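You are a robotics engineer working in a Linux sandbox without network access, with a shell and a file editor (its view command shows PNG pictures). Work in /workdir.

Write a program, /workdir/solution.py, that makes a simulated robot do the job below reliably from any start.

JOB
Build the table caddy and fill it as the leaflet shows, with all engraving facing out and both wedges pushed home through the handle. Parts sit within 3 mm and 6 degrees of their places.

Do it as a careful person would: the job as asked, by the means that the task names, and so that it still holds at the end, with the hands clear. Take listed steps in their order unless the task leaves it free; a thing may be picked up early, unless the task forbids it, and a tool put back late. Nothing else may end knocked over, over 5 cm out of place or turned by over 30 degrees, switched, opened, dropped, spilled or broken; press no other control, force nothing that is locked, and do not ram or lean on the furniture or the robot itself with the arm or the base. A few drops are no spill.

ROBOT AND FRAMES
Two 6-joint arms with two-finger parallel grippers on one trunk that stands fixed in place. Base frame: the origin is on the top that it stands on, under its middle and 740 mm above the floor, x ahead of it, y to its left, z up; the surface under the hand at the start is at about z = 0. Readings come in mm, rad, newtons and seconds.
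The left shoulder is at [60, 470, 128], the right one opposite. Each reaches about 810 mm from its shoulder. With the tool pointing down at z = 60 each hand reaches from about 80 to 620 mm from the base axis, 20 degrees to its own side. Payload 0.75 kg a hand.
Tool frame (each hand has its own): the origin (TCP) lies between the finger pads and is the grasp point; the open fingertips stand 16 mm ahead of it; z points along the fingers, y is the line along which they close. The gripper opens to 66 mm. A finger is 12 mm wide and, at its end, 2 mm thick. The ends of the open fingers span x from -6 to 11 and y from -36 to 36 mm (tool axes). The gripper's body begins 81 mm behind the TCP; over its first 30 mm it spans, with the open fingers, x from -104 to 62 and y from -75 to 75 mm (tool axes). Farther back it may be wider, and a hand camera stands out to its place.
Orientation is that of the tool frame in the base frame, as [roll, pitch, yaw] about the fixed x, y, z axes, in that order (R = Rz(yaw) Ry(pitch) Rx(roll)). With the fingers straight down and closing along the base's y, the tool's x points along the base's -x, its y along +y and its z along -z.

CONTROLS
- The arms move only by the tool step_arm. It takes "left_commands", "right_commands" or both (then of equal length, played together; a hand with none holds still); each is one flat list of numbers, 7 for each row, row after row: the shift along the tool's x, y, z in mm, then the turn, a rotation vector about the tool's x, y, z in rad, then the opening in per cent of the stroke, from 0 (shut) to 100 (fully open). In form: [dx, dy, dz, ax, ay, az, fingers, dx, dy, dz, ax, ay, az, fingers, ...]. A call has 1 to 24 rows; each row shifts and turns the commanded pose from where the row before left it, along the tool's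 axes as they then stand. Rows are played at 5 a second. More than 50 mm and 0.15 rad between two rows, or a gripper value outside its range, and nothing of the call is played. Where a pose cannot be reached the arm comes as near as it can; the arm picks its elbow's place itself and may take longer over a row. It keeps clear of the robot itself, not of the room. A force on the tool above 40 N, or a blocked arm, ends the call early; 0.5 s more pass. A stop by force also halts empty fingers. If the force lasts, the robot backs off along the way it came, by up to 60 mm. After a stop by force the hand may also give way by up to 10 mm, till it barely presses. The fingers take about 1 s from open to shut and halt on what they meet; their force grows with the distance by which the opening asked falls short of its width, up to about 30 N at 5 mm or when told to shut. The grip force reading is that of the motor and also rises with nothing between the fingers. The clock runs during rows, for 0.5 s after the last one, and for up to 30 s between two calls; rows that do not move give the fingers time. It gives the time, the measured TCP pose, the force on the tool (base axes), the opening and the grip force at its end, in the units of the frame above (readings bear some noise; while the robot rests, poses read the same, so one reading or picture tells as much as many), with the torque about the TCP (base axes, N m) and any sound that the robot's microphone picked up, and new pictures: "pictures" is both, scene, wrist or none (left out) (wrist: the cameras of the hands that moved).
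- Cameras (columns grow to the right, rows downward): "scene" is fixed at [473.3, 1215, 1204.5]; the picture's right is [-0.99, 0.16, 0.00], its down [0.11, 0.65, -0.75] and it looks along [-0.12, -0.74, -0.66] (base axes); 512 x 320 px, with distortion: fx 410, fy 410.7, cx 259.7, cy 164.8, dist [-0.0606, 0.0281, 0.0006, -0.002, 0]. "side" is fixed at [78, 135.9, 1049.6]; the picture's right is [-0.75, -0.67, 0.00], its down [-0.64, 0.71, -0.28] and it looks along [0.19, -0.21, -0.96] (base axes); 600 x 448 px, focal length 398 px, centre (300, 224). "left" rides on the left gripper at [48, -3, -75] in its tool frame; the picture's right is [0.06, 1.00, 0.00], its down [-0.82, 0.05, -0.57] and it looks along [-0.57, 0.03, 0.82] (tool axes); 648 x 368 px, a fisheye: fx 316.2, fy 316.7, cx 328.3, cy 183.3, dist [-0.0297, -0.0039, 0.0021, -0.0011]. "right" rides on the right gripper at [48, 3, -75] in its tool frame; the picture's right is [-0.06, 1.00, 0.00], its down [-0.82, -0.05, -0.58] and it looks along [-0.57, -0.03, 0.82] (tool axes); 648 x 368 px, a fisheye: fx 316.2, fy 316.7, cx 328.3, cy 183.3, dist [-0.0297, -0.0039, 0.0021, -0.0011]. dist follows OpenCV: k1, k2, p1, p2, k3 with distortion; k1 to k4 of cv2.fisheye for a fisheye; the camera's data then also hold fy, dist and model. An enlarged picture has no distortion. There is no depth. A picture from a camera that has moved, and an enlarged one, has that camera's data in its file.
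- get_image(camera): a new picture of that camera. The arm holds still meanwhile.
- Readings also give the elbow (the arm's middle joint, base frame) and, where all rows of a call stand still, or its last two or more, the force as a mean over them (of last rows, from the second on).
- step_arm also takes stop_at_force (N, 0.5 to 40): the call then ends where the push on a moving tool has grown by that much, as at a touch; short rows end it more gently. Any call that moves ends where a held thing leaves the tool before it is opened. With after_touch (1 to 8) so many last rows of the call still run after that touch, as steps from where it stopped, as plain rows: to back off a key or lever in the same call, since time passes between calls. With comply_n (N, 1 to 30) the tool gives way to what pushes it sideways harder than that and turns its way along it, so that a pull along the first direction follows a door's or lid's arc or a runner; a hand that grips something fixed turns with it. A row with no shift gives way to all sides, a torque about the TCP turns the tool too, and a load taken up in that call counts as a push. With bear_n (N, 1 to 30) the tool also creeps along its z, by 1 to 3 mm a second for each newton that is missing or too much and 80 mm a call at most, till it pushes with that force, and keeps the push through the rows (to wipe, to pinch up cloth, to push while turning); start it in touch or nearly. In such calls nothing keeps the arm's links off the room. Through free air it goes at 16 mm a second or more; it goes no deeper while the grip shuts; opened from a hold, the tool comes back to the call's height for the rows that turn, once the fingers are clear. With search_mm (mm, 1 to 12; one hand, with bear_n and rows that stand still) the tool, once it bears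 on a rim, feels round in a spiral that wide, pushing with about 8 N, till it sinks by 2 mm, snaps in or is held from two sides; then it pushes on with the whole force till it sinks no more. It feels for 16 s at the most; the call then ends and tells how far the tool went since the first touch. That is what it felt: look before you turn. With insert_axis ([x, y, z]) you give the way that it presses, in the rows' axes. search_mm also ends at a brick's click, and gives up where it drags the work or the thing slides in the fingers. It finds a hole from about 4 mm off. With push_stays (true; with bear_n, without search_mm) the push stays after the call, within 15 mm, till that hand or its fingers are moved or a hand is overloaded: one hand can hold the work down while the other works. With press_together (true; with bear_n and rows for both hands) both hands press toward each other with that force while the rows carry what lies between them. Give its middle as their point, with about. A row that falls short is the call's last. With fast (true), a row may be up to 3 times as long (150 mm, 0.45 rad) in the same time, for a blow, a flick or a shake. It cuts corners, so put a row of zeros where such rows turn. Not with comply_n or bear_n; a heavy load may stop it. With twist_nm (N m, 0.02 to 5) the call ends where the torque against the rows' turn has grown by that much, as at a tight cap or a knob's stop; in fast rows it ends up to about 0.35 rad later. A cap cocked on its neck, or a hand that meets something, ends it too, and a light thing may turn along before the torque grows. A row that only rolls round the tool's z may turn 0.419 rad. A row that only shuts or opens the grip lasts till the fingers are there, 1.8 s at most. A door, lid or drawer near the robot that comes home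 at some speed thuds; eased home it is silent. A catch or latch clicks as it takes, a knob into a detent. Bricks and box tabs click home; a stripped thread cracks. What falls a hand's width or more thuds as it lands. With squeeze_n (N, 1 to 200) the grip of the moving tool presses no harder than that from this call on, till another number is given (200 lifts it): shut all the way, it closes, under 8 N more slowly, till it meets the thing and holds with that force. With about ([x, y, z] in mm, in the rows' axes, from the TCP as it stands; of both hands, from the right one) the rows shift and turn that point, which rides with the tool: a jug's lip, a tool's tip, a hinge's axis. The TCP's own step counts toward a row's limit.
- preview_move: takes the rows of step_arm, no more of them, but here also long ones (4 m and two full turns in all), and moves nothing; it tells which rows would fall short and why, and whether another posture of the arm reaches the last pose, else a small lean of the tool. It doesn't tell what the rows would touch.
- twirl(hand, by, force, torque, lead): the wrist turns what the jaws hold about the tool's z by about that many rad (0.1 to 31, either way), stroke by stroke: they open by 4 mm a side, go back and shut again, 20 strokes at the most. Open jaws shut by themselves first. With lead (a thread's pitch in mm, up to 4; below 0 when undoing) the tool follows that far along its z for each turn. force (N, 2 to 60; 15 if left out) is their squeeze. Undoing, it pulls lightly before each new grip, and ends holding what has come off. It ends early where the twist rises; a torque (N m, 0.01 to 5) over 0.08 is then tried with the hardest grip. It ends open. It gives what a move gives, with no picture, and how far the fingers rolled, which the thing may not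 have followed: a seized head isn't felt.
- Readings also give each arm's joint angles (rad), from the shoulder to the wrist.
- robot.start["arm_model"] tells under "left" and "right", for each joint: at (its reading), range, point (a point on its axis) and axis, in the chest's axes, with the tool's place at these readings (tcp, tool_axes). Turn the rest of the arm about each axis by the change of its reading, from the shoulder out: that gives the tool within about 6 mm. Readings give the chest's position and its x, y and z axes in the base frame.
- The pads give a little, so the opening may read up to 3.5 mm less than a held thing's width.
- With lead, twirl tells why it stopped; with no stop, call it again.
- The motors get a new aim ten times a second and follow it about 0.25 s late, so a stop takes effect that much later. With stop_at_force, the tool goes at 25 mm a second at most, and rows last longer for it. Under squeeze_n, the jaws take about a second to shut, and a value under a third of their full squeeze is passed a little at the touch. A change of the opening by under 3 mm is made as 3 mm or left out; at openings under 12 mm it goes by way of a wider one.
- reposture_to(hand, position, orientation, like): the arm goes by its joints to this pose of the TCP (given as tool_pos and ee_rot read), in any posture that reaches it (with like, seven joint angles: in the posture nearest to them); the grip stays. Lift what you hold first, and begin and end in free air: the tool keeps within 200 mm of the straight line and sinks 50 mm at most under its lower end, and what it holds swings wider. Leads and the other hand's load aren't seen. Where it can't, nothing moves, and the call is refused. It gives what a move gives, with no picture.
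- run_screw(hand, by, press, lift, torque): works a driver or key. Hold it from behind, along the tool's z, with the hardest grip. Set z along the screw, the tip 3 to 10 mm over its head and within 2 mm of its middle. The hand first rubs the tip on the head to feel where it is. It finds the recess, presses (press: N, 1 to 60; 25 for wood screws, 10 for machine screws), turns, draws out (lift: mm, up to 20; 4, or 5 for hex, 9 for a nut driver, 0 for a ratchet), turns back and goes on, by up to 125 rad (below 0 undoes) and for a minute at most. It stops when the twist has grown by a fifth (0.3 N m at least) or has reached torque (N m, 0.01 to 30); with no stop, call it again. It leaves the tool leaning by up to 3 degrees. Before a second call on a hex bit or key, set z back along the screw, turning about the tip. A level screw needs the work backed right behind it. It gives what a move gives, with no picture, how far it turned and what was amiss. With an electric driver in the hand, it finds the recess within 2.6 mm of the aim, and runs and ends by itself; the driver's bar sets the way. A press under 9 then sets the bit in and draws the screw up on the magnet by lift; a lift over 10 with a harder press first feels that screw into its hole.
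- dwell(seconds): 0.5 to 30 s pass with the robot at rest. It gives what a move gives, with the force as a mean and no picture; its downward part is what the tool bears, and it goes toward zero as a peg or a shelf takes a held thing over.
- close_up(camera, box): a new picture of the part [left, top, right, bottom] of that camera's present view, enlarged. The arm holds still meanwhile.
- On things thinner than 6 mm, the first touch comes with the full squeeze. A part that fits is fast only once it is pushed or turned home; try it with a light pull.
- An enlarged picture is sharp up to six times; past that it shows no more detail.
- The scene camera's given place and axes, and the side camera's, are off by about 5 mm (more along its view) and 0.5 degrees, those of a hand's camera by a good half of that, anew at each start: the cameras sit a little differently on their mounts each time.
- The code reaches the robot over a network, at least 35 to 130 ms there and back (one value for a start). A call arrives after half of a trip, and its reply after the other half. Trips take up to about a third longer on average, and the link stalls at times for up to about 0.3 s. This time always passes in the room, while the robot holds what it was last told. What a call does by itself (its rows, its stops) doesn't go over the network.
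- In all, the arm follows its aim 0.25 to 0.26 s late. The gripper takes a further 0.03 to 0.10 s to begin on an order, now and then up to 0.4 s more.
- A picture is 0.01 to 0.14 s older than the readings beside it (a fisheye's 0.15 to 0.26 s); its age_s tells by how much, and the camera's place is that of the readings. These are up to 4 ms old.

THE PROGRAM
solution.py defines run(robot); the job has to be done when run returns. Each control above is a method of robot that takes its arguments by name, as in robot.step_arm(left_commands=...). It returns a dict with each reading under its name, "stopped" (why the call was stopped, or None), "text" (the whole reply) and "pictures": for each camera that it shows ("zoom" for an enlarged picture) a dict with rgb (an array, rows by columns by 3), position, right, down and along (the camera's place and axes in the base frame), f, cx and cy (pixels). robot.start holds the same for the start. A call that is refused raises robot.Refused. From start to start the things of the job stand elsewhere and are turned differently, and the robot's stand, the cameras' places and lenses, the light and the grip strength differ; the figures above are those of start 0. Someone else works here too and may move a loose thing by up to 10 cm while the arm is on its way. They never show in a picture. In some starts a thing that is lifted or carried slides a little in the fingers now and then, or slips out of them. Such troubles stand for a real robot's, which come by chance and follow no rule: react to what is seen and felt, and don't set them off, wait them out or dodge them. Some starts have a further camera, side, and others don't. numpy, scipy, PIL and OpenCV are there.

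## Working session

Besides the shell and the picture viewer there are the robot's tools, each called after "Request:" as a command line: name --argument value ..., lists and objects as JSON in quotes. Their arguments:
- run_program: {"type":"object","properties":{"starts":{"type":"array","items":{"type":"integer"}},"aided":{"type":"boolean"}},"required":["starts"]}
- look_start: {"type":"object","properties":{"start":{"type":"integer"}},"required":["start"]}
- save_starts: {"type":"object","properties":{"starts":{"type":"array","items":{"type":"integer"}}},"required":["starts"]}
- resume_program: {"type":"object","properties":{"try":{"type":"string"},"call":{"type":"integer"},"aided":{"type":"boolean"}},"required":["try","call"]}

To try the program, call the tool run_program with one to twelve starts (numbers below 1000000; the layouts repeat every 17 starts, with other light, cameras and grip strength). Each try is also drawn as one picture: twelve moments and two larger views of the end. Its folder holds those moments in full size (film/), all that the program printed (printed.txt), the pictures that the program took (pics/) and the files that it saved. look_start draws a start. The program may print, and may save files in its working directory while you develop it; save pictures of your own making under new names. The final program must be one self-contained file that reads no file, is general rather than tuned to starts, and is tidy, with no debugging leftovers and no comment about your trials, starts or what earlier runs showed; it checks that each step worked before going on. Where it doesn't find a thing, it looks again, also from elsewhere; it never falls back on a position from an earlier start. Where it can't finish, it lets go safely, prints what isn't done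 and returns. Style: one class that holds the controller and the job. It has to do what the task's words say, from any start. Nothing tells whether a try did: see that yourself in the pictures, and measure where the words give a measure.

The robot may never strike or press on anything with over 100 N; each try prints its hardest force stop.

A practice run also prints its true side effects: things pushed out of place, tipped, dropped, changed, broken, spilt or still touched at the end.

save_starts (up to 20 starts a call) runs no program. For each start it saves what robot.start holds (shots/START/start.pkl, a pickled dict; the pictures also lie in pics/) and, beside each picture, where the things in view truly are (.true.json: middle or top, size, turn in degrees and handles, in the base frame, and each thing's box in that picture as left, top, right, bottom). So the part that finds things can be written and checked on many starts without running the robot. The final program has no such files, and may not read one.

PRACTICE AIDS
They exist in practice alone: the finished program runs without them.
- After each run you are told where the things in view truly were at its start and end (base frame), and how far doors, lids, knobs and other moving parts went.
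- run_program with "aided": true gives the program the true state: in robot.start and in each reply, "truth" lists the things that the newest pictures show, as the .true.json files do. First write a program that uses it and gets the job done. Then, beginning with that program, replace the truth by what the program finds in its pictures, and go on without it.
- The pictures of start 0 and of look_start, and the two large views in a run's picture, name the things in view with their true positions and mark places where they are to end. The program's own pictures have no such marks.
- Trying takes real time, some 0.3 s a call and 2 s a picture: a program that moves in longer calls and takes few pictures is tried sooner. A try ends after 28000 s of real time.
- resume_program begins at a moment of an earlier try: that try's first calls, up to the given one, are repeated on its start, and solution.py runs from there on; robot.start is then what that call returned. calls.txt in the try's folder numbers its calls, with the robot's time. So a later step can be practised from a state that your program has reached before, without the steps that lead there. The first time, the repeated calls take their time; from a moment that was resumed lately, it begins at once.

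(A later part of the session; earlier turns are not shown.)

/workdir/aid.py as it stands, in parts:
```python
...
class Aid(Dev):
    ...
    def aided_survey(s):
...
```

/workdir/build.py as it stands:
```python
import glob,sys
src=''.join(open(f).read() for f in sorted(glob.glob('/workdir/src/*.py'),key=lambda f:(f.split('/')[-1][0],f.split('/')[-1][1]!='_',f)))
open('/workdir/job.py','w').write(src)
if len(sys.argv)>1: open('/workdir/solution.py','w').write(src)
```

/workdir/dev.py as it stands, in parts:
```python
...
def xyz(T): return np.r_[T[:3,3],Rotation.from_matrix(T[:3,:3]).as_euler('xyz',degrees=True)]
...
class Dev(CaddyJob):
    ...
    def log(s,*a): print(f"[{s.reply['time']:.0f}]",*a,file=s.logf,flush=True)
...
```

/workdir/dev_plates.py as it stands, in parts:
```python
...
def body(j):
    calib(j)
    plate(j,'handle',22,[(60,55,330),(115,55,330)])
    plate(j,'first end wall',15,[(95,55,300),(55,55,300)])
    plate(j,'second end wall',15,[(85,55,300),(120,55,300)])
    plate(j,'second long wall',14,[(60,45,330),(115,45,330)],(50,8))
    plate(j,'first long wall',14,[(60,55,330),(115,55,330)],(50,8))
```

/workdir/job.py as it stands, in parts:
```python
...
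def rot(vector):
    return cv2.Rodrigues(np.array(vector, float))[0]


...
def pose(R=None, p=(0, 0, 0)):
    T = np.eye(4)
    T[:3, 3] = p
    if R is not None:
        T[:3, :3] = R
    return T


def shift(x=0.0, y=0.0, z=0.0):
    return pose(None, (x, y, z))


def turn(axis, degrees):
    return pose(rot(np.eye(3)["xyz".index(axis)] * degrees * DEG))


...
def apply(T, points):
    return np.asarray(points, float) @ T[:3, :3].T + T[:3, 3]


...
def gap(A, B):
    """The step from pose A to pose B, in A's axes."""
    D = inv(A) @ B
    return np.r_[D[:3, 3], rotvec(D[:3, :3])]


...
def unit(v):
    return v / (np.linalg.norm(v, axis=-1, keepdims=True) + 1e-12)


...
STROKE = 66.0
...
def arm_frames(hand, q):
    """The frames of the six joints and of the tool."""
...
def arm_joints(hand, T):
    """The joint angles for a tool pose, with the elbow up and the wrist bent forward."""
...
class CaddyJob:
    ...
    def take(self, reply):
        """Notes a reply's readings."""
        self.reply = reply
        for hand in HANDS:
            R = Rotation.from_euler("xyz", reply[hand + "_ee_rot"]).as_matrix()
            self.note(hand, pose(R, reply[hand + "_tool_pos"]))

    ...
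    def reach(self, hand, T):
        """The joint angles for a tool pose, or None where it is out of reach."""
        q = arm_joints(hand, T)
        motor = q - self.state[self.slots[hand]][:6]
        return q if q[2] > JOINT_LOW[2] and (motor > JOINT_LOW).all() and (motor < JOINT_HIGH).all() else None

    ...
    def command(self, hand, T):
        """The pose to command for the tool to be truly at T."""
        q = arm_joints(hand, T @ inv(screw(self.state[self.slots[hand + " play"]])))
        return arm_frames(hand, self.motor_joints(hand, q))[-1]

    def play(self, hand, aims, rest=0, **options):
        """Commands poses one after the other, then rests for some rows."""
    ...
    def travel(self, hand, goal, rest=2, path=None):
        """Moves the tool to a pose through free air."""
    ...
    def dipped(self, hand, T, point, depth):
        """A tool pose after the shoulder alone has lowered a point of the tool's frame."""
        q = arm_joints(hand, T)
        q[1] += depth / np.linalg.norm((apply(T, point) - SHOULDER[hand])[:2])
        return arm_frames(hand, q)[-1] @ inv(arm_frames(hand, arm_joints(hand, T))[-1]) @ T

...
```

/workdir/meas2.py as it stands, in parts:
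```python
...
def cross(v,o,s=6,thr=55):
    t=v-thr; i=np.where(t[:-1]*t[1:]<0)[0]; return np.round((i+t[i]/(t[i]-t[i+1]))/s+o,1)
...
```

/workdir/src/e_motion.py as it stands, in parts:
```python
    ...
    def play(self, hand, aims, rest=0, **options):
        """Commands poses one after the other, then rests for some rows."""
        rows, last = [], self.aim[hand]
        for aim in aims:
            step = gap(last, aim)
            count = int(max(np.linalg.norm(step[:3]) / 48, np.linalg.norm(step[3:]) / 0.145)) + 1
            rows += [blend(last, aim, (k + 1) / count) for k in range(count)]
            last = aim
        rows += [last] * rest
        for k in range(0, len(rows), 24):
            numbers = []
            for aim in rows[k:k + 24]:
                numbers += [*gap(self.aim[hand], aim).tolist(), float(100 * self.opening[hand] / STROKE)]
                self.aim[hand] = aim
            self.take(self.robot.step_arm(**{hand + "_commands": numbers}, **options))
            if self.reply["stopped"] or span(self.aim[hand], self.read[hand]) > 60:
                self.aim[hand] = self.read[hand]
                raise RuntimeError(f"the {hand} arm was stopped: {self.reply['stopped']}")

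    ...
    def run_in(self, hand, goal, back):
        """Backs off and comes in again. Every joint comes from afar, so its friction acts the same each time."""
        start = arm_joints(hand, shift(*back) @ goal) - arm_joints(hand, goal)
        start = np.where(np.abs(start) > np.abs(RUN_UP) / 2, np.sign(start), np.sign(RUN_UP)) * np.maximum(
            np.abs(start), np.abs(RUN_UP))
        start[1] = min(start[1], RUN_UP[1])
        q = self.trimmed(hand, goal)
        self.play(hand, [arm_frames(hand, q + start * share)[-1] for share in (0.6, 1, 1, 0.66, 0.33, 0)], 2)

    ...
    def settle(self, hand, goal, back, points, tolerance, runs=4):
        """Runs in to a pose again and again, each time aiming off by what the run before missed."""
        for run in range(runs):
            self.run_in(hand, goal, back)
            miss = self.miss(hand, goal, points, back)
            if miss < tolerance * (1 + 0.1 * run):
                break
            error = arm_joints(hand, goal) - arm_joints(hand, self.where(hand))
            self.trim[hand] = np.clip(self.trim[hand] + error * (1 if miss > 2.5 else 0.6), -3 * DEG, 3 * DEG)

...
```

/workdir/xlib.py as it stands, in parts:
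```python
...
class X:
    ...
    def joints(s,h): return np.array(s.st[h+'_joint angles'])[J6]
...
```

Request:
run_program --starts '[0,14,3]' --aided true

```text
start 0: the program ran to its end; ended at 301 s after 120 calls; force stops 0; side effects: none; picture: runs/019_start0/film.png
truly, at the start (base frame, mm): caddy base middle [244.0, -34.0, 5.0], turned 148.0 degrees; caddy end wall middle [240.0, 245.0, 40.0], turned -90.0 degrees; engraved caddy wall middle [350.0, 245.0, 37.0], turned -90.0 degrees; caddy end wall middle [295.0, 245.0, 40.0], turned -90.0 degrees; engraved caddy wall middle [405.0, 245.0, 37.0], turned -90.0 degrees; caddy handle middle [460.0, 245.0, 75.0], turned -90.0 degrees; ketchup bottle middle [156.0, -211.0, 73.0], turned -103.0 degrees; mustard bottle middle [430.0, -214.0, 73.0], turned -83.0 degrees; salt shaker middle [242.0, -450.0, 44.0], turned 36.0 degrees; pepper shaker middle [558.0, -278.0, 44.0], turned 161.0 degrees; toothpick dispenser middle [518.0, -362.0, 44.0], turned -139.0 degrees; caddy deck middle [315.0, -290.0, 23.0], turned -90.0 degrees; caddy wedge middle [445.0, -102.0, 24.0], turned -90.0 degrees; menu plaque middle [445.0, 50.0, 64.0], turned -90.0 degrees; caddy leaflet middle [600.0, 28.0, 133.0], turned -91.0 degrees
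truly, at the end (base frame, mm): caddy base middle [244.0, -34.0, 5.0], turned 148.0 degrees; caddy end wall middle [240.0, 245.0, 40.0], turned -90.0 degrees; engraved caddy wall middle [350.0, 245.0, 37.0], turned -90.0 degrees; caddy end wall middle [295.0, 245.0, 40.0], turned -90.0 degrees; engraved caddy wall middle [405.0, 245.0, 37.0], turned -90.0 degrees; caddy handle middle [460.0, 245.0, 75.0], turned -90.0 degrees; ketchup bottle middle [156.0, -211.0, 73.0], turned -103.0 degrees; mustard bottle middle [430.0, -214.0, 73.0], turned -83.0 degrees; salt shaker middle [242.0, -450.0, 44.0], turned 36.0 degrees; pepper shaker middle [558.0, -278.0, 44.0], turned 161.0 degrees; toothpick dispenser middle [518.0, -362.0, 44.0], turned -139.0 degrees; caddy deck middle [315.0, -290.0, 23.0], turned -90.0 degrees; caddy wedge middle [445.0, -37.0, 24.0], turned -90.0 degrees; caddy wedge middle [445.0, -102.0, 24.0], turned -90.0 degrees; menu plaque middle [445.0, 50.0, 64.0], turned -90.0 degrees; caddy leaflet middle [600.0, 28.0, 133.0], turned -91.0 degrees

start 14: the program ran to its end; ended at 309 s after 120 calls; force stops 0; side effects: none; picture: runs/019_start14/film.png
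truly, at the start (base frame, mm): caddy base middle [205.0, -32.0, 5.0], turned -122.0 degrees; caddy end wall middle [240.0, 245.0, 40.0], turned -90.0 degrees; engraved caddy wall middle [350.0, 245.0, 37.0], turned -90.0 degrees; caddy end wall middle [295.0, 245.0, 40.0], turned -90.0 degrees; engraved caddy wall middle [405.0, 245.0, 37.0], turned -90.0 degrees; caddy handle middle [460.0, 245.0, 75.0], turned -90.0 degrees; ketchup bottle middle [599.0, -408.0, 73.0], turned -123.0 degrees; mustard bottle middle [427.0, -210.0, 73.0], turned 170.0 degrees; salt shaker middle [516.0, -280.0, 44.0], turned -1.0 degrees; pepper shaker middle [292.0, -569.0, 44.0], turned 107.0 degrees; toothpick dispenser middle [267.0, -444.0, 44.0], turned -74.0 degrees; caddy deck middle [315.0, -290.0, 23.0], turned -90.0 degrees; caddy wedge middle [445.0, -37.0, 24.0], turned -90.0 degrees; caddy wedge middle [445.0, -102.0, 24.0], turned -90.0 degrees; menu plaque middle [445.0, 50.0, 64.0], turned -90.0 degrees; caddy leaflet middle [593.0, 41.0, 133.0], turned -95.0 degrees
truly, at the end (base frame, mm): caddy base middle [205.0, -32.0, 5.0], turned -122.0 degrees; caddy end wall middle [240.0, 245.0, 40.0], turned -90.0 degrees; engraved caddy wall middle [350.0, 245.0, 37.0], turned -90.0 degrees; caddy end wall middle [295.0, 245.0, 40.0], turned -90.0 degrees; engraved caddy wall middle [405.0, 245.0, 37.0], turned -90.0 degrees; caddy handle middle [460.0, 245.0, 75.0], turned -90.0 degrees; ketchup bottle middle [599.0, -408.0, 73.0], turned -123.0 degrees; mustard bottle middle [427.0, -210.0, 73.0], turned 170.0 degrees; salt shaker middle [516.0, -280.0, 44.0], turned -1.0 degrees; pepper shaker middle [292.0, -569.0, 44.0], turned 107.0 degrees; toothpick dispenser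 middle [267.0, -444.0, 44.0], turned -74.0 degrees; caddy deck middle [315.0, -290.0, 23.0], turned -90.0 degrees; caddy wedge middle [445.0, -37.0, 24.0], turned -90.0 degrees; caddy wedge middle [445.0, -102.0, 24.0], turned -90.0 degrees; menu plaque middle [445.0, 50.0, 64.0], turned -90.0 degrees; caddy leaflet middle [593.0, 41.0, 133.0], turned -95.0 degrees

start 3: the program ran to its end; ended at 301 s after 120 calls; force stops 0; side effects: none; picture: runs/019_start3/film.png
truly, at the start (base frame, mm): caddy base middle [194.0, -79.0, 5.0], turned -29.0 degrees; caddy end wall middle [190.0, 195.0, 40.0], turned -90.0 degrees; engraved caddy wall middle [300.0, 195.0, 37.0], turned -90.0 degrees; caddy end wall middle [245.0, 195.0, 40.0], turned -90.0 degrees; engraved caddy wall middle [355.0, 195.0, 37.0], turned -90.0 degrees; caddy handle middle [410.0, 195.0, 75.0], turned -90.0 degrees; ketchup bottle middle [201.0, -594.0, 73.0], turned -132.0 degrees; mustard bottle middle [383.0, -552.0, 73.0], turned 131.0 degrees; salt shaker middle [566.0, -514.0, 44.0], turned 27.0 degrees; pepper shaker middle [414.0, -239.0, 44.0], turned 66.0 degrees; toothpick dispenser middle [531.0, -310.0, 44.0], turned -9.0 degrees; caddy deck middle [265.0, -340.0, 23.0], turned -90.0 degrees; caddy wedge middle [395.0, -87.0, 24.0], turned -90.0 degrees; caddy wedge middle [395.0, -152.0, 24.0], turned -90.0 degrees; menu plaque middle [395.0, 0.0, 64.0], turned -90.0 degrees; folded orange t-shirt middle [279.0, 833.0, 52.0], turned -90.0 degrees
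truly, at the end (base frame, mm): caddy base middle [194.0, -79.0, 5.0], turned -29.0 degrees; caddy end wall middle [190.0, 195.0, 40.0], turned -90.0 degrees; engraved caddy wall middle [300.0, 195.0, 37.0], turned -90.0 degrees; caddy end wall middle [245.0, 195.0, 40.0], turned -90.0 degrees; engraved caddy wall middle [355.0, 195.0, 37.0], turned -90.0 degrees; caddy handle middle [410.0, 195.0, 75.0], turned -90.0 degrees; ketchup bottle middle [201.0, -594.0, 73.0], turned -132.0 degrees; mustard bottle middle [383.0, -552.0, 73.0], turned 131.0 degrees; salt shaker middle [566.0, -514.0, 44.0], turned 27.0 degrees; pepper shaker middle [414.0, -239.0, 44.0], turned 66.0 degrees; toothpick dispenser middle [531.0, -310.0, 44.0], turned -9.0 degrees; caddy deck middle [265.0, -340.0, 23.0], turned -90.0 degrees; caddy wedge middle [395.0, -87.0, 24.0], turned -90.0 degrees; caddy wedge middle [395.0, -152.0, 24.0], turned -90.0 degrees; menu plaque middle [395.0, 0.0, 64.0], turned -90.0 degrees; caddy leaflet middle [559.0, -31.0, 133.0], turned -89.0 degrees
```

```bash
cd /workdir && for s in 0 14 3; do echo $s; cat runs/019_start$s/log.txt; done
```

```text
0
[40] A mean [ 0.08 -0.37 -0.3   0.38  0.06  0.24] sd [0.13 0.2  0.38 0.16 0.24 0.16 0.87 0.76 1.38]
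[65] B mean [ 0.01  0.15 -1.01  0.38  0.25  0.2 ] sd [0.12 0.58 1.17 0.1  0.55 0.16 1.29 1.33 2.04]
[95] C mean [-0.06 -0.33 -0.51  0.36  0.15  0.09] sd [0.14 0.3  0.57 0.06 0.25 0.18 1.5  0.72 1.21]
[123] D mean [ 0.06  0.02 -0.78  0.31  0.34  0.19] sd [0.1  0.53 0.92 0.13 0.55 0.16 0.96 1.15 1.61]
[154] E mean [-0.01 -0.23 -0.5   0.33 -0.    0.11] sd [0.15 0.37 0.78 0.1  0.42 0.19 0.94 1.17 1.15]
[205] F mean [-0.35  0.35  0.15  0.57 -0.12 -0.32] sd [0.15 0.46 0.72 0.09 0.32 0.16 1.17 1.55 1.87]
[242] G mean [-0.06 -0.52  0.45  0.41 -0.42  0.07] sd [0.13 0.34 0.24 0.16 0.28 0.17 0.68 0.77 2.12]
[273] H mean [-0.56  0.27  0.1   0.73 -0.08 -0.36] sd [0.13 0.49 0.9  0.07 0.51 0.14 1.4  1.23 1.88]
[301] I mean [ 0.08 -0.91 -1.   -0.15  0.86  0.57] sd [0.11 0.28 0.68 0.11 0.48 0.1  0.91 0.71 1.52]
14
[41] A mean [-0.08  0.49 -0.26  0.92  0.18  0.15] sd [0.05 0.15 0.3  0.1  0.25 0.08 0.34 0.41 1.6 ]
[67] B mean [-0.14  0.54 -0.34  0.93  0.19  0.14] sd [0.04 0.18 0.3  0.11 0.18 0.13 0.33 0.36 1.76]
[98] C mean [-0.21  0.52 -0.48  0.91  0.23  0.11] sd [0.07 0.19 0.4  0.16 0.26 0.15 0.48 0.37 0.81]
[127] D mean [-0.17  0.37 -0.27  0.87  0.09  0.19] sd [0.05 0.23 0.38 0.14 0.22 0.12 0.57 0.6  0.69]
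[158] E mean [-0.19  0.52 -0.42  0.96  0.21  0.11] sd [0.08 0.29 0.47 0.11 0.32 0.1  0.66 0.54 1.05]
[211] F mean [-0.41  1.1   0.02  1.1   0.08 -0.2 ] sd [0.06 0.26 0.32 0.09 0.21 0.13 0.45 0.96 1.37]
[248] G mean [-0.21  0.26  0.15  1.02 -0.14  0.15] sd [0.07 0.18 0.27 0.1  0.2  0.15 0.54 0.35 1.48]
[280] H mean [-0.66  0.72  0.46  1.28 -0.05 -0.35] sd [0.05 0.18 0.37 0.09 0.33 0.12 0.74 0.76 1.57]
[309] I mean [-0.03 -0.35 -0.64  0.38  0.97  0.6 ] sd [0.07 0.24 0.44 0.11 0.34 0.11 0.74 0.9  1.2 ]
3
[40] A mean [-0.17  0.12  0.34  1.   -0.15  0.3 ] sd [0.08 0.19 0.31 0.13 0.2  0.08 0.6  0.45 0.64]
[65] B mean [-0.2   0.24  0.26  1.03 -0.16  0.25] sd [0.11 0.3  0.61 0.07 0.31 0.11 1.   0.66 0.73]
[95] C mean [-0.33  0.36  0.    1.04 -0.01  0.23] sd [0.11 0.36 0.67 0.09 0.37 0.19 0.71 1.06 1.31]
[124] D mean [-0.31  0.27  0.16  1.07 -0.12  0.24] sd [0.13 0.32 0.51 0.11 0.36 0.07 1.01 0.45 1.1 ]
[154] E mean [-0.33  0.36 -0.04  1.06 -0.03  0.18] sd [0.11 0.4  0.79 0.08 0.42 0.17 0.81 1.   1.13]
[206] F mean [-0.46  0.94  0.59  1.2  -0.21 -0.06] sd [0.07 0.3  0.46 0.04 0.25 0.12 0.49 0.94 1.8 ]
[242] G mean [-0.33 -0.06  0.96  1.11 -0.61  0.23] sd [0.07 0.16 0.3  0.14 0.26 0.13 0.41 0.46 1.49]
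[273] H mean [-0.76  0.62  0.83  1.39 -0.27 -0.23] sd [0.09 0.22 0.37 0.13 0.26 0.15 0.97 0.58 1.27]
[301] I mean [-0.14 -0.6  -0.07  0.51  0.59  0.7 ] sd [0.09 0.34 0.62 0.11 0.4  0.15 0.72 1.12 1.6 ]
```

```bash
cd /workdir && cat > solution.py <<'E'
import sys
sys.path.insert(0,'/workdir')
from aid import *
def run(robot):
    j=Aid(robot); j.aided_survey(); h='left'
    j.travel('right',PARKED['right'])
    G=shift(230,0,200)@turn('z',180)@DOWN
    if j.reach(h,G) is None: G=G@turn('z',180)
    j.travel(h,G); q0=arm_joints(h,j.command(h,G)); rng=np.random.default_rng(1)
    def show(tag,q):
        T=arm_frames(h,q)[-1]; r=np.array(j.reply['left_joint angles'])[[0,1,3,4,5,6]]
        j.log(tag,np.degrees(j.joints[h]-q),j.read[h][:3,3]-T[:3,3],np.degrees(r-r0),j.reply['left_wrist_force'])
    r0=np.array(j.reply['left_joint angles'])[[0,1,3,4,5,6]]
    for k,(amp,sh,rest) in {'B':(1,(1,1,1,0),3),'A':(1,(0.6,1,1,0.66,0.33,0),2)}.items():
        for n in range(10):
            q=q0
            j.play(h,[arm_frames(h,q+RUN_UP*amp*s)[-1] for s in sh],rest); show(k,q)
            if n<3:
                j.play(h,[],1); show(' z',q)
                j.take(j.robot.dwell(seconds=2)); show(' d',q)
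    j.log(j.reply['text'])
E
```

```text
(no output)
```

Request:
run_program --starts '[0]' --aided true

```text
start 0: the program ran to its end; ended at 73 s after 35 calls; force stops 0; side effects: none; picture: runs/020_start0/film.png
truly, at the start (base frame, mm): caddy base middle [244.0, -34.0, 5.0], turned 148.0 degrees; caddy end wall middle [240.0, 245.0, 40.0], turned -90.0 degrees; engraved caddy wall middle [350.0, 245.0, 37.0], turned -90.0 degrees; caddy end wall middle [295.0, 245.0, 40.0], turned -90.0 degrees; engraved caddy wall middle [405.0, 245.0, 37.0], turned -90.0 degrees; caddy handle middle [460.0, 245.0, 75.0], turned -90.0 degrees; ketchup bottle middle [156.0, -211.0, 73.0], turned -103.0 degrees; mustard bottle middle [430.0, -214.0, 73.0], turned -83.0 degrees; salt shaker middle [242.0, -450.0, 44.0], turned 36.0 degrees; pepper shaker middle [558.0, -278.0, 44.0], turned 161.0 degrees; toothpick dispenser middle [518.0, -362.0, 44.0], turned -139.0 degrees; caddy deck middle [315.0, -290.0, 23.0], turned -90.0 degrees; caddy wedge middle [445.0, -102.0, 24.0], turned -90.0 degrees; menu plaque middle [445.0, 50.0, 64.0], turned -90.0 degrees; caddy leaflet middle [600.0, 28.0, 133.0], turned -91.0 degrees
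truly, at the end (base frame, mm): caddy base middle [244.0, -34.0, 5.0], turned 148.0 degrees; caddy end wall middle [240.0, 245.0, 40.0], turned -90.0 degrees; engraved caddy wall middle [350.0, 245.0, 37.0], turned -90.0 degrees; caddy end wall middle [295.0, 245.0, 40.0], turned -90.0 degrees; engraved caddy wall middle [405.0, 245.0, 37.0], turned -90.0 degrees; caddy handle middle [460.0, 245.0, 75.0], turned -90.0 degrees; ketchup bottle middle [156.0, -211.0, 73.0], turned -103.0 degrees; mustard bottle middle [430.0, -214.0, 73.0], turned -83.0 degrees; salt shaker middle [242.0, -450.0, 44.0], turned 36.0 degrees; pepper shaker middle [558.0, -278.0, 44.0], turned 161.0 degrees; toothpick dispenser middle [518.0, -362.0, 44.0], turned -139.0 degrees; caddy deck middle [315.0, -290.0, 23.0], turned -90.0 degrees; caddy wedge middle [445.0, -37.0, 24.0], turned -90.0 degrees; caddy wedge middle [445.0, -102.0, 24.0], turned -90.0 degrees; menu plaque middle [445.0, 50.0, 64.0], turned -90.0 degrees; caddy leaflet middle [600.0, 28.0, 133.0], turned -91.0 degrees
```

```bash
cd /workdir && cat runs/020_start0/log.txt
```

```text
[14] B [-0.08  0.12 -1.32  0.32  0.56  0.09] [ 0.91 -1.41  5.88] [ 0.4   0.11 -1.03  0.11  0.11 -0.63] [0.6, -0.5, 3.3]
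[14]  z [-0.08  0.08 -1.22  0.32  0.5   0.09] [ 0.91 -1.31  5.68] [ 0.4   0.11 -1.03  0.11  0.11 -0.63] [1.6, -1.7, 2.1]
[17]  d [-0.12  0.15 -1.16  0.36  0.48  0.11] [ 0.71 -1.41  4.78] [ 0.4   0.17 -1.03  0.11  0.11 -0.63] [1.0, -0.6, 1.7]
[19] B [ 0.23 -0.33 -0.71  0.4   0.61  0.3 ] [2.91 1.89 6.58] [ 0.11 -0.4  -0.29  0.11  0.   -0.8 ] [1.2, -2.0, 2.5]
[20]  z [ 0.22 -0.35 -0.64  0.4   0.56  0.29] [2.81 1.89 6.38] [ 0.11 -0.4  -0.29  0.11  0.   -0.8 ] [0.7, -1.0, 2.4]
[22]  d [ 0.18 -0.27 -0.64  0.44  0.59  0.25] [2.61 1.79 5.68] [ 0.11 -0.4  -0.23  0.11  0.   -0.8 ] [1.5, -1.0, 1.8]
[24] B [ 0.06 -0.55  0.12  0.4   0.01  0.12] [1.41 1.69 4.18] [ 0.23 -0.52  0.17  0.11 -0.4  -0.74] [-0.9, 4.1, -0.5]
[25]  z [ 0.06 -0.55  0.14  0.4  -0.02  0.12] [1.41 1.69 4.08] [ 0.23 -0.52  0.17  0.11 -0.4  -0.74] [-0.7, 4.6, -1.1]
[28]  d [ 0.03 -0.44 -0.01  0.44  0.13  0.1 ] [1.31 1.59 3.88] [ 0.29 -0.4   0.17  0.11 -0.4  -0.74] [-0.7, 2.7, 0.0]
[29] B [ 0.12 -0.72  0.55  0.35 -0.06  0.05] [1.31 2.89 3.38] [ 0.23 -0.69  0.8   0.11 -0.52 -0.63] [-0.9, 4.4, -0.6]
[31] B [ 0.12 -0.68  0.25  0.45 -0.38 -0.04] [2.31 1.19 4.68] [ 0.23 -0.63  0.4   0.11 -0.69 -0.63] [0.3, -0.9, 2.4]
[33] B [ 0.15 -0.42 -0.14  0.22  0.32  0.01] [1.51 1.99 4.38] [ 0.23 -0.4   0.11  0.23 -0.23 -0.52] [-0.5, 2.6, 0.6]
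[35] B [ 0.27 -0.56 -0.28  0.36 -0.    0.56] [3.31 1.29 6.38] [ 0.   -0.52 -0.11  0.23 -0.4  -1.15] [1.9, -0.6, 2.0]
[37] B [ 0.33 -0.63 -0.03  0.57  0.05  0.54] [4.21 2.59 5.68] [ 0.   -0.52  0.11  0.   -0.29 -1.15] [0.0, 0.2, 2.1]
[39] B [ 0.06 -1.06  0.58  0.59 -0.27  0.16] [1.71 2.89 6.18] [ 0.29 -0.92  0.57 -0.06 -0.52 -0.74] [0.6, -0.5, 2.3]
[41] B [-0.13 -1.27  0.9   0.47 -0.2  -0.05] [-0.69  3.49  6.38] [ 0.52 -1.2   1.09  0.   -0.63 -0.4 ] [1.1, -0.8, 3.3]
[43] A [ 0.37 -0.4  -0.32  0.26  0.28  0.41] [3.61 2.09 5.18] [ 0.   -0.29 -0.23  0.23  0.   -0.92] [0.5, 0.8, 1.8]
[44]  z [ 0.36 -0.42 -0.25  0.26  0.23  0.4 ] [3.51 2.09 4.98] [ 0.   -0.29 -0.23  0.23  0.   -0.92] [0.3, -0.6, 0.9]
[47]  d [ 0.32 -0.36 -0.26  0.3   0.28  0.37] [3.31 2.09 4.48] [ 0.   -0.29 -0.23  0.23  0.   -0.92] [0.8, 0.8, -0.2]
[49] A [ 0.2  -0.61  0.02  0.16 -0.11  0.46] [2.01 1.29 5.28] [ 0.11 -0.63  0.17  0.4  -0.52 -0.92] [-0.5, 0.9, 0.4]
[50]  z [ 0.2  -0.66  0.1   0.16 -0.16  0.45] [1.91 1.39 5.18] [ 0.11 -0.63  0.17  0.4  -0.52 -0.92] [-0.2, 1.5, 2.0]
[52]  d [ 0.19 -0.59  0.09  0.09 -0.06  0.38] [1.61 1.49 4.68] [ 0.11 -0.63  0.29  0.34 -0.52 -0.92] [-0.4, 0.1, 0.6]
[54] A [ 0.13 -0.29 -0.6   0.39  0.1   0.2 ] [2.61 0.09 5.68] [ 0.23 -0.29 -0.4   0.11 -0.29 -0.74] [0.3, -1.0, 3.8]
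[55]  z [ 0.13 -0.3  -0.55  0.39  0.06  0.2 ] [2.61 0.09 5.48] [ 0.23 -0.29 -0.29  0.11 -0.29 -0.74] [1.0, -1.0, 2.3]
[58]  d [ 0.09 -0.25 -0.48  0.37  0.06  0.16] [2.21 0.09 4.68] [ 0.23 -0.23 -0.29  0.11 -0.29 -0.74] [0.6, -0.7, 2.3]
[60] A [ 0.19 -0.14 -0.74  0.17  0.17  0.22] [ 2.51 -0.31  5.08] [ 0.11 -0.11 -0.52  0.34 -0.29 -0.74] [0.8, 0.1, 2.5]
[62] A [ 0.17 -0.1  -1.01  0.11  0.24  0.19] [ 2.31 -0.91  6.18] [ 0.23 -0.11 -0.8   0.4  -0.29 -0.74] [1.5, -0.9, 1.6]
[64] A [ 0.23 -0.56  0.53  0.36 -0.52  0.29] [2.91 1.49 2.08] [ 0.11 -0.52  0.8   0.11 -0.92 -0.8 ] [0.6, -3.2, 2.2]
[66] A [ 0.33 -0.39 -0.55  0.16  0.23  0.58] [3.21 1.09 6.28] [ 0.   -0.23 -0.52  0.34 -0.11 -1.03] [1.3, -0.2, 3.1]
[68] A [ 0.13 -0.53 -0.57  0.49  0.4   0.1 ] [2.41 1.59 7.58] [ 0.23 -0.4  -0.52  0.    0.   -0.74] [0.7, -0.8, 2.4]
[71] A [ 0.18 -0.53 -0.44  0.31  0.32  0.34] [2.21 1.59 6.88] [ 0.23 -0.52 -0.29  0.23 -0.11 -0.8 ] [1.0, -0.7, 3.4]
[73] A [ 0.19 -0.29 -0.14  0.36 -0.11  0.13] [2.81 0.69 3.28] [ 0.11 -0.23  0.    0.11 -0.4  -0.74] [1.5, -3.2, 2.5]
[73] time: 72.8
left_tool_pos: [232.5, 1.1, 211.0]
left_ee_rot: [3.119, -0.014, 0.002]
left_wrist_force: [1.5, -3.2, 2.5]
left_mean force: [0.34, 1.32, 0.86]
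left_torque: [0.05, -0.03, -0.07]
left_opening: 66.0
left_gripper_force: 0.0
left_joint angles: [1.22, 0.511, 0.0, 0.892, -0.007, 1.714, -1.922]
left_elbow: [128.1, 283.0, 360.9]
right_tool_pos: [258.8, -330.3, 301.2]
right_ee_rot: [3.14, 0.014, -2.62]
right_wrist_force: [0.5, -0.2, 0.3]
right_mean force: [0.24, 0.58, 0.05]
right_torque: [0.01, 0.01, -0.06]
right_opening: 66.0
right_gripper_force: 0.0
right_joint angles: [0.611, -0.365, 0.0, 1.695, 0.002, 1.798, 0.089]
right_elbow: [18.1, -498.9, 430.0]
left joints allow a turn about the tool's z of: [1.047, -4.887]
chest position: [-0.1, 0.0, 127.9]
chest axes: [[1.0, 0.0, 0.0], [0.0, 1.0, 0.0], [0.0, 0.0, 1.0]]
```

```bash
cd /workdir && cat > solution.py <<'E'
import sys
sys.path.insert(0,'/workdir')
from aid import *
def run(robot):
    j=Aid(robot); j.aided_survey(); h='left'
    j.travel('right',PARKED['right'])
    G=shift(230,0,200)@turn('z',180)@DOWN
    if j.reach(h,G) is None: G=G@turn('z',180)
    j.travel(h,G); q0=arm_joints(h,j.command(h,G)); rng=np.random.default_rng(1)
    P=(0,0,60); T0=arm_frames(h,q0)[-1]; way=unit(apply(j.dipped(h,T0,P,1),P)-apply(T0,P)); lat=unit(np.cross(way,(0,0,1))); rad=np.cross(lat,way)
    L=lambda a,b,n:list(np.linspace(a,b,n+1)[1:])
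    prof={'A':(1,(0.6,1,1,0.66,0.33,0),2),'S1':(1,L(0,1,4)+[1]+L(1,0,5),2),'S2':(1,L(0,1,10)+L(1,0,10),2),'S3':(.6,L(0,1,3)+[1]+L(1,0,3),2),'S4':(1,L(0,1,2)+[1]+L(1,0,10),2),'S5':(1,L(0,1,10)+[1]+L(1,0,3),2)}
    for k,(amp,sh,rest) in prof.items():
        E=[]
        for n in range(15):
            q=q0+rng.normal(size=6)*0.1*DEG
            j.play(h,[arm_frames(h,q+RUN_UP*amp*s)[-1] for s in sh],rest)
            T=arm_frames(h,q)[-1]; e=apply(j.read[h],P)-apply(T,P)
            E.append(np.r_[np.degrees(j.joints[h]-q),e@lat,e@rad,e@way])
        E=np.array(E[1:]); j.log(k,'sd',E.std(0),'dsd',np.diff(E,axis=0).std(0)[6:]/1.414); j.log('   lat',E[:,6]); j.log('   rad',E[:,7])
E
```

```text
(no output)
```

Request:
run_program --starts '[0,3]' --aided true

```text
start 0: the program ran to its end; ended at 309 s after 93 calls; force stops 0; side effects: none; picture: runs/021_start0/film.png
truly, at the start (base frame, mm): caddy base middle [244.0, -34.0, 5.0], turned 148.0 degrees; caddy end wall middle [240.0, 245.0, 40.0], turned -90.0 degrees; engraved caddy wall middle [350.0, 245.0, 37.0], turned -90.0 degrees; caddy end wall middle [295.0, 245.0, 40.0], turned -90.0 degrees; engraved caddy wall middle [405.0, 245.0, 37.0], turned -90.0 degrees; caddy handle middle [460.0, 245.0, 75.0], turned -90.0 degrees; ketchup bottle middle [156.0, -211.0, 73.0], turned -103.0 degrees; mustard bottle middle [430.0, -214.0, 73.0], turned -83.0 degrees; salt shaker middle [242.0, -450.0, 44.0], turned 36.0 degrees; pepper shaker middle [558.0, -278.0, 44.0], turned 161.0 degrees; toothpick dispenser middle [518.0, -362.0, 44.0], turned -139.0 degrees; caddy deck middle [315.0, -290.0, 23.0], turned -90.0 degrees; caddy wedge middle [445.0, -102.0, 24.0], turned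 -90.0 degrees; menu plaque middle [445.0, 50.0, 64.0], turned -90.0 degrees; caddy leaflet middle [600.0, 28.0, 133.0], turned -91.0 degrees
truly, at the end (base frame, mm): caddy base middle [244.0, -34.0, 5.0], turned 148.0 degrees; caddy end wall middle [240.0, 245.0, 40.0], turned -90.0 degrees; engraved caddy wall middle [350.0, 245.0, 37.0], turned -90.0 degrees; caddy end wall middle [295.0, 245.0, 40.0], turned -90.0 degrees; engraved caddy wall middle [405.0, 245.0, 37.0], turned -90.0 degrees; caddy handle middle [460.0, 245.0, 75.0], turned -90.0 degrees; ketchup bottle middle [156.0, -211.0, 73.0], turned -103.0 degrees; mustard bottle middle [430.0, -214.0, 73.0], turned -83.0 degrees; salt shaker middle [242.0, -450.0, 44.0], turned 36.0 degrees; pepper shaker middle [558.0, -278.0, 44.0], turned 161.0 degrees; toothpick dispenser middle [518.0, -362.0, 44.0], turned -139.0 degrees; caddy deck middle [315.0, -290.0, 23.0], turned -90.0 degrees; caddy wedge middle [445.0, -37.0, 24.0], turned -90.0 degrees; caddy wedge middle [445.0, -102.0, 24.0], turned -90.0 degrees; menu plaque middle [445.0, 50.0, 64.0], turned -90.0 degrees; caddy leaflet middle [600.0, 28.0, 133.0], turned -91.0 degrees

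start 3: the program ran to its end; ended at 309 s after 93 calls; force stops 0; side effects: none; picture: runs/021_start3/film.png
truly, at the start (base frame, mm): caddy base middle [194.0, -79.0, 5.0], turned -29.0 degrees; caddy end wall middle [190.0, 195.0, 40.0], turned -90.0 degrees; engraved caddy wall middle [300.0, 195.0, 37.0], turned -90.0 degrees; caddy end wall middle [245.0, 195.0, 40.0], turned -90.0 degrees; engraved caddy wall middle [355.0, 195.0, 37.0], turned -90.0 degrees; caddy handle middle [410.0, 195.0, 75.0], turned -90.0 degrees; ketchup bottle middle [201.0, -594.0, 73.0], turned -132.0 degrees; mustard bottle middle [383.0, -552.0, 73.0], turned 131.0 degrees; salt shaker middle [566.0, -514.0, 44.0], turned 27.0 degrees; pepper shaker middle [414.0, -239.0, 44.0], turned 66.0 degrees; toothpick dispenser middle [531.0, -310.0, 44.0], turned -9.0 degrees; caddy deck middle [265.0, -340.0, 23.0], turned -90.0 degrees; caddy wedge middle [395.0, -87.0, 24.0], turned -90.0 degrees; caddy wedge middle [395.0, -152.0, 24.0], turned -90.0 degrees; menu plaque middle [395.0, 0.0, 64.0], turned -90.0 degrees; folded orange t-shirt middle [279.0, 833.0, 52.0], turned -90.0 degrees
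truly, at the end (base frame, mm): caddy base middle [194.0, -79.0, 5.0], turned -29.0 degrees; caddy end wall middle [190.0, 195.0, 40.0], turned -90.0 degrees; engraved caddy wall middle [300.0, 195.0, 37.0], turned -90.0 degrees; caddy end wall middle [245.0, 195.0, 40.0], turned -90.0 degrees; engraved caddy wall middle [355.0, 195.0, 37.0], turned -90.0 degrees; caddy handle middle [410.0, 195.0, 75.0], turned -90.0 degrees; ketchup bottle middle [201.0, -594.0, 73.0], turned -132.0 degrees; mustard bottle middle [383.0, -552.0, 73.0], turned 131.0 degrees; salt shaker middle [566.0, -514.0, 44.0], turned 27.0 degrees; pepper shaker middle [414.0, -239.0, 44.0], turned 66.0 degrees; toothpick dispenser middle [531.0, -310.0, 44.0], turned -9.0 degrees; caddy deck middle [265.0, -340.0, 23.0], turned -90.0 degrees; caddy wedge middle [395.0, -87.0, 24.0], turned -90.0 degrees; caddy wedge middle [395.0, -152.0, 24.0], turned -90.0 degrees; menu plaque middle [395.0, 0.0, 64.0], turned -90.0 degrees; caddy leaflet middle [559.0, -31.0, 133.0], turned -89.0 degrees
```

```bash
cd /workdir && cat runs/021_start0/log.txt runs/021_start3/log.txt
```

```text
[44] A sd [0.13 0.19 0.32 0.15 0.24 0.15 0.95 0.7  1.08] dsd [1.05 0.59 1.02]
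[44]    lat [-2.32 -2.08 -4.8  -3.98 -4.4  -2.67 -3.48 -2.74 -4.72 -3.33 -3.8  -2.14 -4.75 -3.94]
[44]    rad [ 1.11  0.45 -0.07  0.62  0.6   1.12  1.35  0.42 -0.66  0.51  2.27  1.71  0.9   1.05]
[88] S1 sd [0.11 0.35 0.47 0.14 0.29 0.13 0.52 0.93 2.02] dsd [0.55 0.9  1.76]
[88]    lat [-3.33 -2.94 -3.19 -3.82 -2.84 -3.36 -4.75 -3.57 -3.98 -3.33 -3.16 -3.56 -2.57 -3.53]
[88]    rad [-1.67 -0.45  0.91  1.26 -0.14 -1.11  0.05  0.55 -2.24 -0.5   0.33 -0.34  0.37 -0.59]
[163] S2 sd [0.08 0.21 0.4  0.12 0.27 0.15 0.51 0.8  0.79] dsd [0.58 0.75 0.91]
[163]    lat [-3.25 -4.56 -3.71 -3.17 -4.18 -3.38 -3.34 -2.88 -4.34 -3.5  -3.27 -4.05 -3.38 -2.86]
[163]    rad [-0.68 -1.65 -0.3   0.01 -0.25 -1.8  -0.5  -0.4  -0.96  1.33 -0.02  0.05  0.37  0.62]
[199] S3 sd [0.1  0.11 0.38 0.13 0.27 0.16 0.67 0.96 1.99] dsd [0.54 0.88 2.06]
[199]    lat [-1.48 -3.25 -3.65 -3.39 -3.28 -3.3  -3.84 -3.49 -4.   -4.3  -2.68 -3.43 -2.78 -2.68]
[199]    rad [ 0.18 -0.04 -0.76 -0.31 -0.15  0.1  -0.34 -3.67 -1.63  0.13 -0.59 -0.79 -0.43 -0.95]
[252] S4 sd [0.09 0.23 0.55 0.2  0.33 0.19 0.84 1.29 1.9 ] dsd [0.97 1.02 1.36]
[252]    lat [-4.27 -5.25 -3.58 -5.91 -3.97 -5.69 -5.86 -4.27 -5.4  -5.51 -6.29 -4.76 -4.82 -6.34]
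[252]    rad [-2.74 -1.69 -2.23 -2.21 -3.68 -3.1  -3.98 -2.16 -2.92 -6.15 -5.21 -3.21 -5.02 -4.69]
[309] S5 sd [0.12 0.2  0.61 0.11 0.26 0.18 1.22 1.41 1.68] dsd [1.03 0.68 0.66]
[309]    lat [-5.97 -7.11 -5.52 -6.56 -4.5  -4.68 -4.29 -6.12 -3.61 -4.12 -5.38 -2.92 -3.24 -4.28]
[309]    rad [-4.83 -3.45 -2.42 -2.58 -3.02 -2.88 -1.47 -2.17 -1.72 -2.27 -0.07 -1.14 -0.53  0.87]
[44] A sd [0.09 0.2  0.41 0.14 0.28 0.13 0.43 0.65 0.87] dsd [0.55 0.67 0.97]
[44]    lat [-4.   -3.98 -4.9  -3.41 -4.15 -4.65 -3.41 -4.38 -4.15 -4.41 -3.49 -4.18 -4.01 -3.84]
[44]    rad [ 0.39 -0.24 -1.3  -0.79 -1.48 -1.45 -0.77 -1.24 -1.05 -1.09  0.1  -2.06 -0.63 -1.62]
[89] S1 sd [0.04 0.19 0.3  0.12 0.2  0.14 0.44 0.69 1.04] dsd [0.4  0.42 0.91]
[89]    lat [-4.26 -4.62 -3.59 -3.62 -4.99 -4.56 -4.25 -4.73 -4.72 -4.65 -4.96 -4.35 -4.82 -5.04]
[89]    rad [-1.19 -1.26 -0.66 -1.7  -1.73 -1.66 -1.1  -2.41 -2.03 -1.83 -2.33 -2.01 -2.78 -3.36]
[163] S2 sd [0.1  0.2  0.25 0.18 0.18 0.1  0.36 0.69 1.01] dsd [0.3  0.74 1.12]
[163]    lat [-4.71 -4.99 -4.72 -4.62 -4.26 -4.25 -4.61 -3.83 -4.37 -4.06 -4.72 -4.79 -4.48 -3.74]
[163]    rad [-2.36 -3.31 -2.63 -1.92 -1.48 -3.68 -2.66 -2.1  -1.94 -2.96 -2.99 -1.1  -2.17 -1.88]
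[199] S3 sd [0.05 0.12 0.26 0.09 0.21 0.14 0.3  0.68 1.46] dsd [0.32 0.59 1.08]
[199]    lat [-4.33 -4.74 -4.57 -4.17 -4.75 -4.76 -5.1  -5.26 -4.26 -4.83 -4.46 -4.69 -4.88 -4.39]
[199]    rad [-2.05 -3.2  -3.39 -2.73 -2.9  -3.03 -2.32 -3.01 -2.38 -1.81 -2.63 -2.09 -4.23 -3.92]
[252] S4 sd [0.07 0.23 0.52 0.12 0.33 0.15 0.65 0.81 1.19] dsd [0.57 0.58 0.86]
[252]    lat [-5.18 -5.46 -5.28 -7.17 -5.89 -5.5  -5.89 -5.81 -6.57 -6.18 -6.09 -6.51 -7.44 -6.32]
[252]    rad [-4.32 -4.98 -3.96 -4.34 -4.77 -4.25 -4.31 -5.03 -6.19 -4.43 -5.5  -6.32 -5.9  -6.24]
[309] S5 sd [0.14 0.29 0.65 0.17 0.31 0.15 0.94 1.25 1.07] dsd [0.57 0.35 0.55]
[309]    lat [-7.67 -6.83 -5.72 -6.27 -5.77 -5.51 -5.56 -6.2  -5.67 -5.   -4.41 -4.8  -3.77 -5.64]
[309]    rad [-5.9  -5.64 -5.12 -4.72 -5.01 -4.03 -4.31 -4.43 -3.52 -3.47 -2.92 -2.22 -2.64 -1.57]
```

```bash
cd /workdir && sed -n 20,22p runs/021_start0/calls.txt | cut -c1-700; tail -2 runs/021_start0/calls.txt | cut -c1-500; grep -rl preview runs/*/solution.py | head; grep -rh -i "preview" runs/*/printed.txt | head -5
```

```text
20 50.0 s step_arm
21 53.0 s step_arm
22 55.9 s step_arm
92 304.9 s step_arm
93 308.6 s step_arm
```

```bash
cd /workdir && cat > solution.py <<'E'
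import sys
sys.path.insert(0,'/workdir')
from aid import *
def run(robot):
    j=Aid(robot); j.aided_survey(); h='left'
    j.travel('right',PARKED['right'])
    G=shift(250,250,260)@turn('z',180)@DOWN
    if j.reach(h,G) is None: G=G@turn('z',180)
    j.travel(h,G)
    r=robot.preview_move(left_commands=[1.234,2.345,3.456,0.01234,0,0,100]); j.log(r['text'],list(r))
    def test(tag,rows,n=6):
        out=[]
        for k in range(n):
            j.take(robot.step_arm(left_commands=[float(x) for r in rows for x in (*r,100)]+[0,0,0,0,0,0,100]*2)); out.append(xyz(inv(G)@j.read[h]))
        j.log(tag); 
        for o in out: j.log('   ',o)
    test('round 0.1',[(-1.04,0,0,0,0,0)]*20+[(20.8,0,0,0,0,0)])
    test('round 0.01 / small',[(0,-1,0,0,0,0)]*20+[(0,20,0,0,0,0)])
    test('tiny',[(0,0,-.24,0,0,0)]*20+[(0,0,-15.2,0,0,0),(0,0,20,0,0,0)])
    test('rot',[(0,0,0,0,0,-0.0044)]*20+[(0,0,0,0,0,0.088)])
    a=np.array([30,0,0,0,0,0.12]); A=pose(rot(a[3:]),a[:3]); b=gap(A,np.eye(4))
    test('compose',[a,b,a,b,a,b])
E
```

```text
(no output)
```

Request:
run_program --starts '[3]' --aided true

```text
start 3: the program ran to its end; ended at 150 s after 34 calls; force stops 0; side effects: none; picture: runs/022_start3/film.png
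truly, at the start (base frame, mm): caddy base middle [194.0, -79.0, 5.0], turned -29.0 degrees; caddy end wall middle [190.0, 195.0, 40.0], turned -90.0 degrees; engraved caddy wall middle [300.0, 195.0, 37.0], turned -90.0 degrees; caddy end wall middle [245.0, 195.0, 40.0], turned -90.0 degrees; engraved caddy wall middle [355.0, 195.0, 37.0], turned -90.0 degrees; caddy handle middle [410.0, 195.0, 75.0], turned -90.0 degrees; ketchup bottle middle [201.0, -594.0, 73.0], turned -132.0 degrees; mustard bottle middle [383.0, -552.0, 73.0], turned 131.0 degrees; salt shaker middle [566.0, -514.0, 44.0], turned 27.0 degrees; pepper shaker middle [414.0, -239.0, 44.0], turned 66.0 degrees; toothpick dispenser middle [531.0, -310.0, 44.0], turned -9.0 degrees; caddy deck middle [265.0, -340.0, 23.0], turned -90.0 degrees; caddy wedge middle [395.0, -87.0, 24.0], turned -90.0 degrees; caddy wedge middle [395.0, -152.0, 24.0], turned -90.0 degrees; menu plaque middle [395.0, 0.0, 64.0], turned -90.0 degrees; folded orange t-shirt middle [279.0, 833.0, 52.0], turned -90.0 degrees
truly, at the end (base frame, mm): caddy base middle [194.0, -79.0, 5.0], turned -29.0 degrees; caddy end wall middle [190.0, 195.0, 40.0], turned -90.0 degrees; engraved caddy wall middle [300.0, 195.0, 37.0], turned -90.0 degrees; caddy end wall middle [245.0, 195.0, 40.0], turned -90.0 degrees; engraved caddy wall middle [355.0, 195.0, 37.0], turned -90.0 degrees; caddy handle middle [410.0, 195.0, 75.0], turned -90.0 degrees; ketchup bottle middle [201.0, -594.0, 73.0], turned -132.0 degrees; mustard bottle middle [383.0, -552.0, 73.0], turned 131.0 degrees; salt shaker middle [566.0, -514.0, 44.0], turned 27.0 degrees; pepper shaker middle [414.0, -239.0, 44.0], turned 66.0 degrees; toothpick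 dispenser middle [531.0, -310.0, 44.0], turned -9.0 degrees; caddy deck middle [265.0, -340.0, 23.0], turned -90.0 degrees; caddy wedge middle [395.0, -87.0, 24.0], turned -90.0 degrees; caddy wedge middle [395.0, -152.0, 24.0], turned -90.0 degrees; menu plaque middle [395.0, 0.0, 64.0], turned -90.0 degrees; caddy leaflet middle [559.0, -31.0, 133.0], turned -89.0 degrees
```

```bash
cd /workdir && cat runs/022_start3/log.txt
```

```text
[12] every row is in reach ['stopped', 'text', 'every row is in reach', 'truth', 'pictures']
[43] round 0.1
[43]     [-3.4  -2.1  -0.5   0.32  0.69 -0.  ]
[43]     [-0.6  -2.5  -0.5   0.32  0.69 -0.  ]
[43]     [-2.   -2.4   1.    0.38  0.57 -0.  ]
[43]     [ 0.8  -3.1   1.5   0.38  0.57 -0.11]
[43]     [ 1.5  -0.9  -0.8   0.32  0.69 -0.11]
[43]     [ 2.5  -1.8  -0.7   0.32  0.69 -0.11]
[74] round 0.01 / small
[74]     [ 3.4  -3.4  -0.9   0.21  0.69  0.11]
[74]     [ 3.4  -3.    0.5   0.38  0.57  0.23]
[74]     [ 3.9  -5.1  -0.4   0.32  0.57  0.17]
[74]     [ 4.9  -2.9  -1.2   0.21  0.69  0.17]
[74]     [ 3.6  -2.3  -1.2   0.32  0.69  0.17]
[74]     [ 4.2  -3.   -1.2   0.21  0.69  0.11]
[106] tiny
[106]     [ 5.4  -1.3  -2.9   0.02  0.92  0.11]
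[106]     [ 5.4  -1.2  -2.6   0.02  0.92  0.11]
[106]     [ 5.5  -1.   -1.3   0.02  0.92  0.17]
[106]     [ 5.7  -0.2  -1.   -0.21  1.03  0.17]
[106]     [ 5.7  -0.4  -0.2  -0.09  1.03  0.17]
[106]     [ 4.8  -1.4   2.5   0.21  0.69  0.17]
[137] rot
[137]     [ 4.7  -1.1   3.2   0.32  0.92 -0.34]
[137]     [ 4.5  -1.5   3.7   0.38  0.8  -0.11]
[137]     [ 4.3  -0.9   3.7   0.21  0.69 -0.11]
[137]     [ 4.3  -2.2   3.6   0.61  0.69 -0.4 ]
[137]     [ 4.3  -0.8   3.4   0.21  0.69  0.23]
[137]     [ 5.1  -1.1   3.5   0.32  0.97 -0.17]
[150] compose
[150]     [ 6.5  -0.3   4.4   0.49  0.8   0.57]
[150]     [6.   0.1  3.6  0.49 0.63 0.4 ]
[150]     [ 9.4  -0.4   2.7   0.61  0.63  0.8 ]
[150]     [ 6.8  -1.5   4.6   0.49  0.8   0.52]
[150]     [ 7.   -0.5   5.1   0.49  0.52  0.4 ]
[150]     [7.1  0.4  5.6  0.26 0.8  0.63]
```

```bash
cd /workdir
python3 - <<'E'
s=open('src/e_motion.py').read()
s=s.replace("""                numbers += [*gap(self.aim[hand], aim).tolist(), float(100 * self.opening[hand] / STROKE)]
                self.aim[hand] = aim
""","""                step = gap(self.aim[hand], aim)
                step = np.r_[step[:3].round(1), step[3:].round(4)]
                numbers += [*step.tolist(), float(100 * self.opening[hand] / STROKE)]
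                self.aim[hand] = self.aim[hand] @ pose(rot(step[3:]), step[:3])
""")
s=s.replace("for share in (0.6, 1, 1, 0.66, 0.33, 0)], 2)","\n                         for share in (0.35, 0.7, 1, 1, 0.8, 0.6, 0.4, 0.2, 0)], 2)").replace("[-1] \n","[-1]\n")
s=s.replace("error * (1 if miss > 2.5 else 0.6)","error * (1 if miss > 3 else 0.4)")
open('src/e_motion.py','w').write(s)
s=open('dev_plates.py').read()
s=s.replace("[(60,55,330),(115,55,330)]","[(60,55,330),(150,55,330)]").replace("[(60,45,330),(115,45,330)]","[(60,45,330),(150,50,330)]")
s=s.replace("[(95,55,300),(55,55,300)]","[(45,55,300),(90,55,300)]").replace("[(85,55,300),(120,55,300)]","[(135,55,300),(90,55,300)]")
open('dev_plates.py','w').write(s); open('solution.py','w').write(s)
E
python3 build.py
```

```text
(no output)
```

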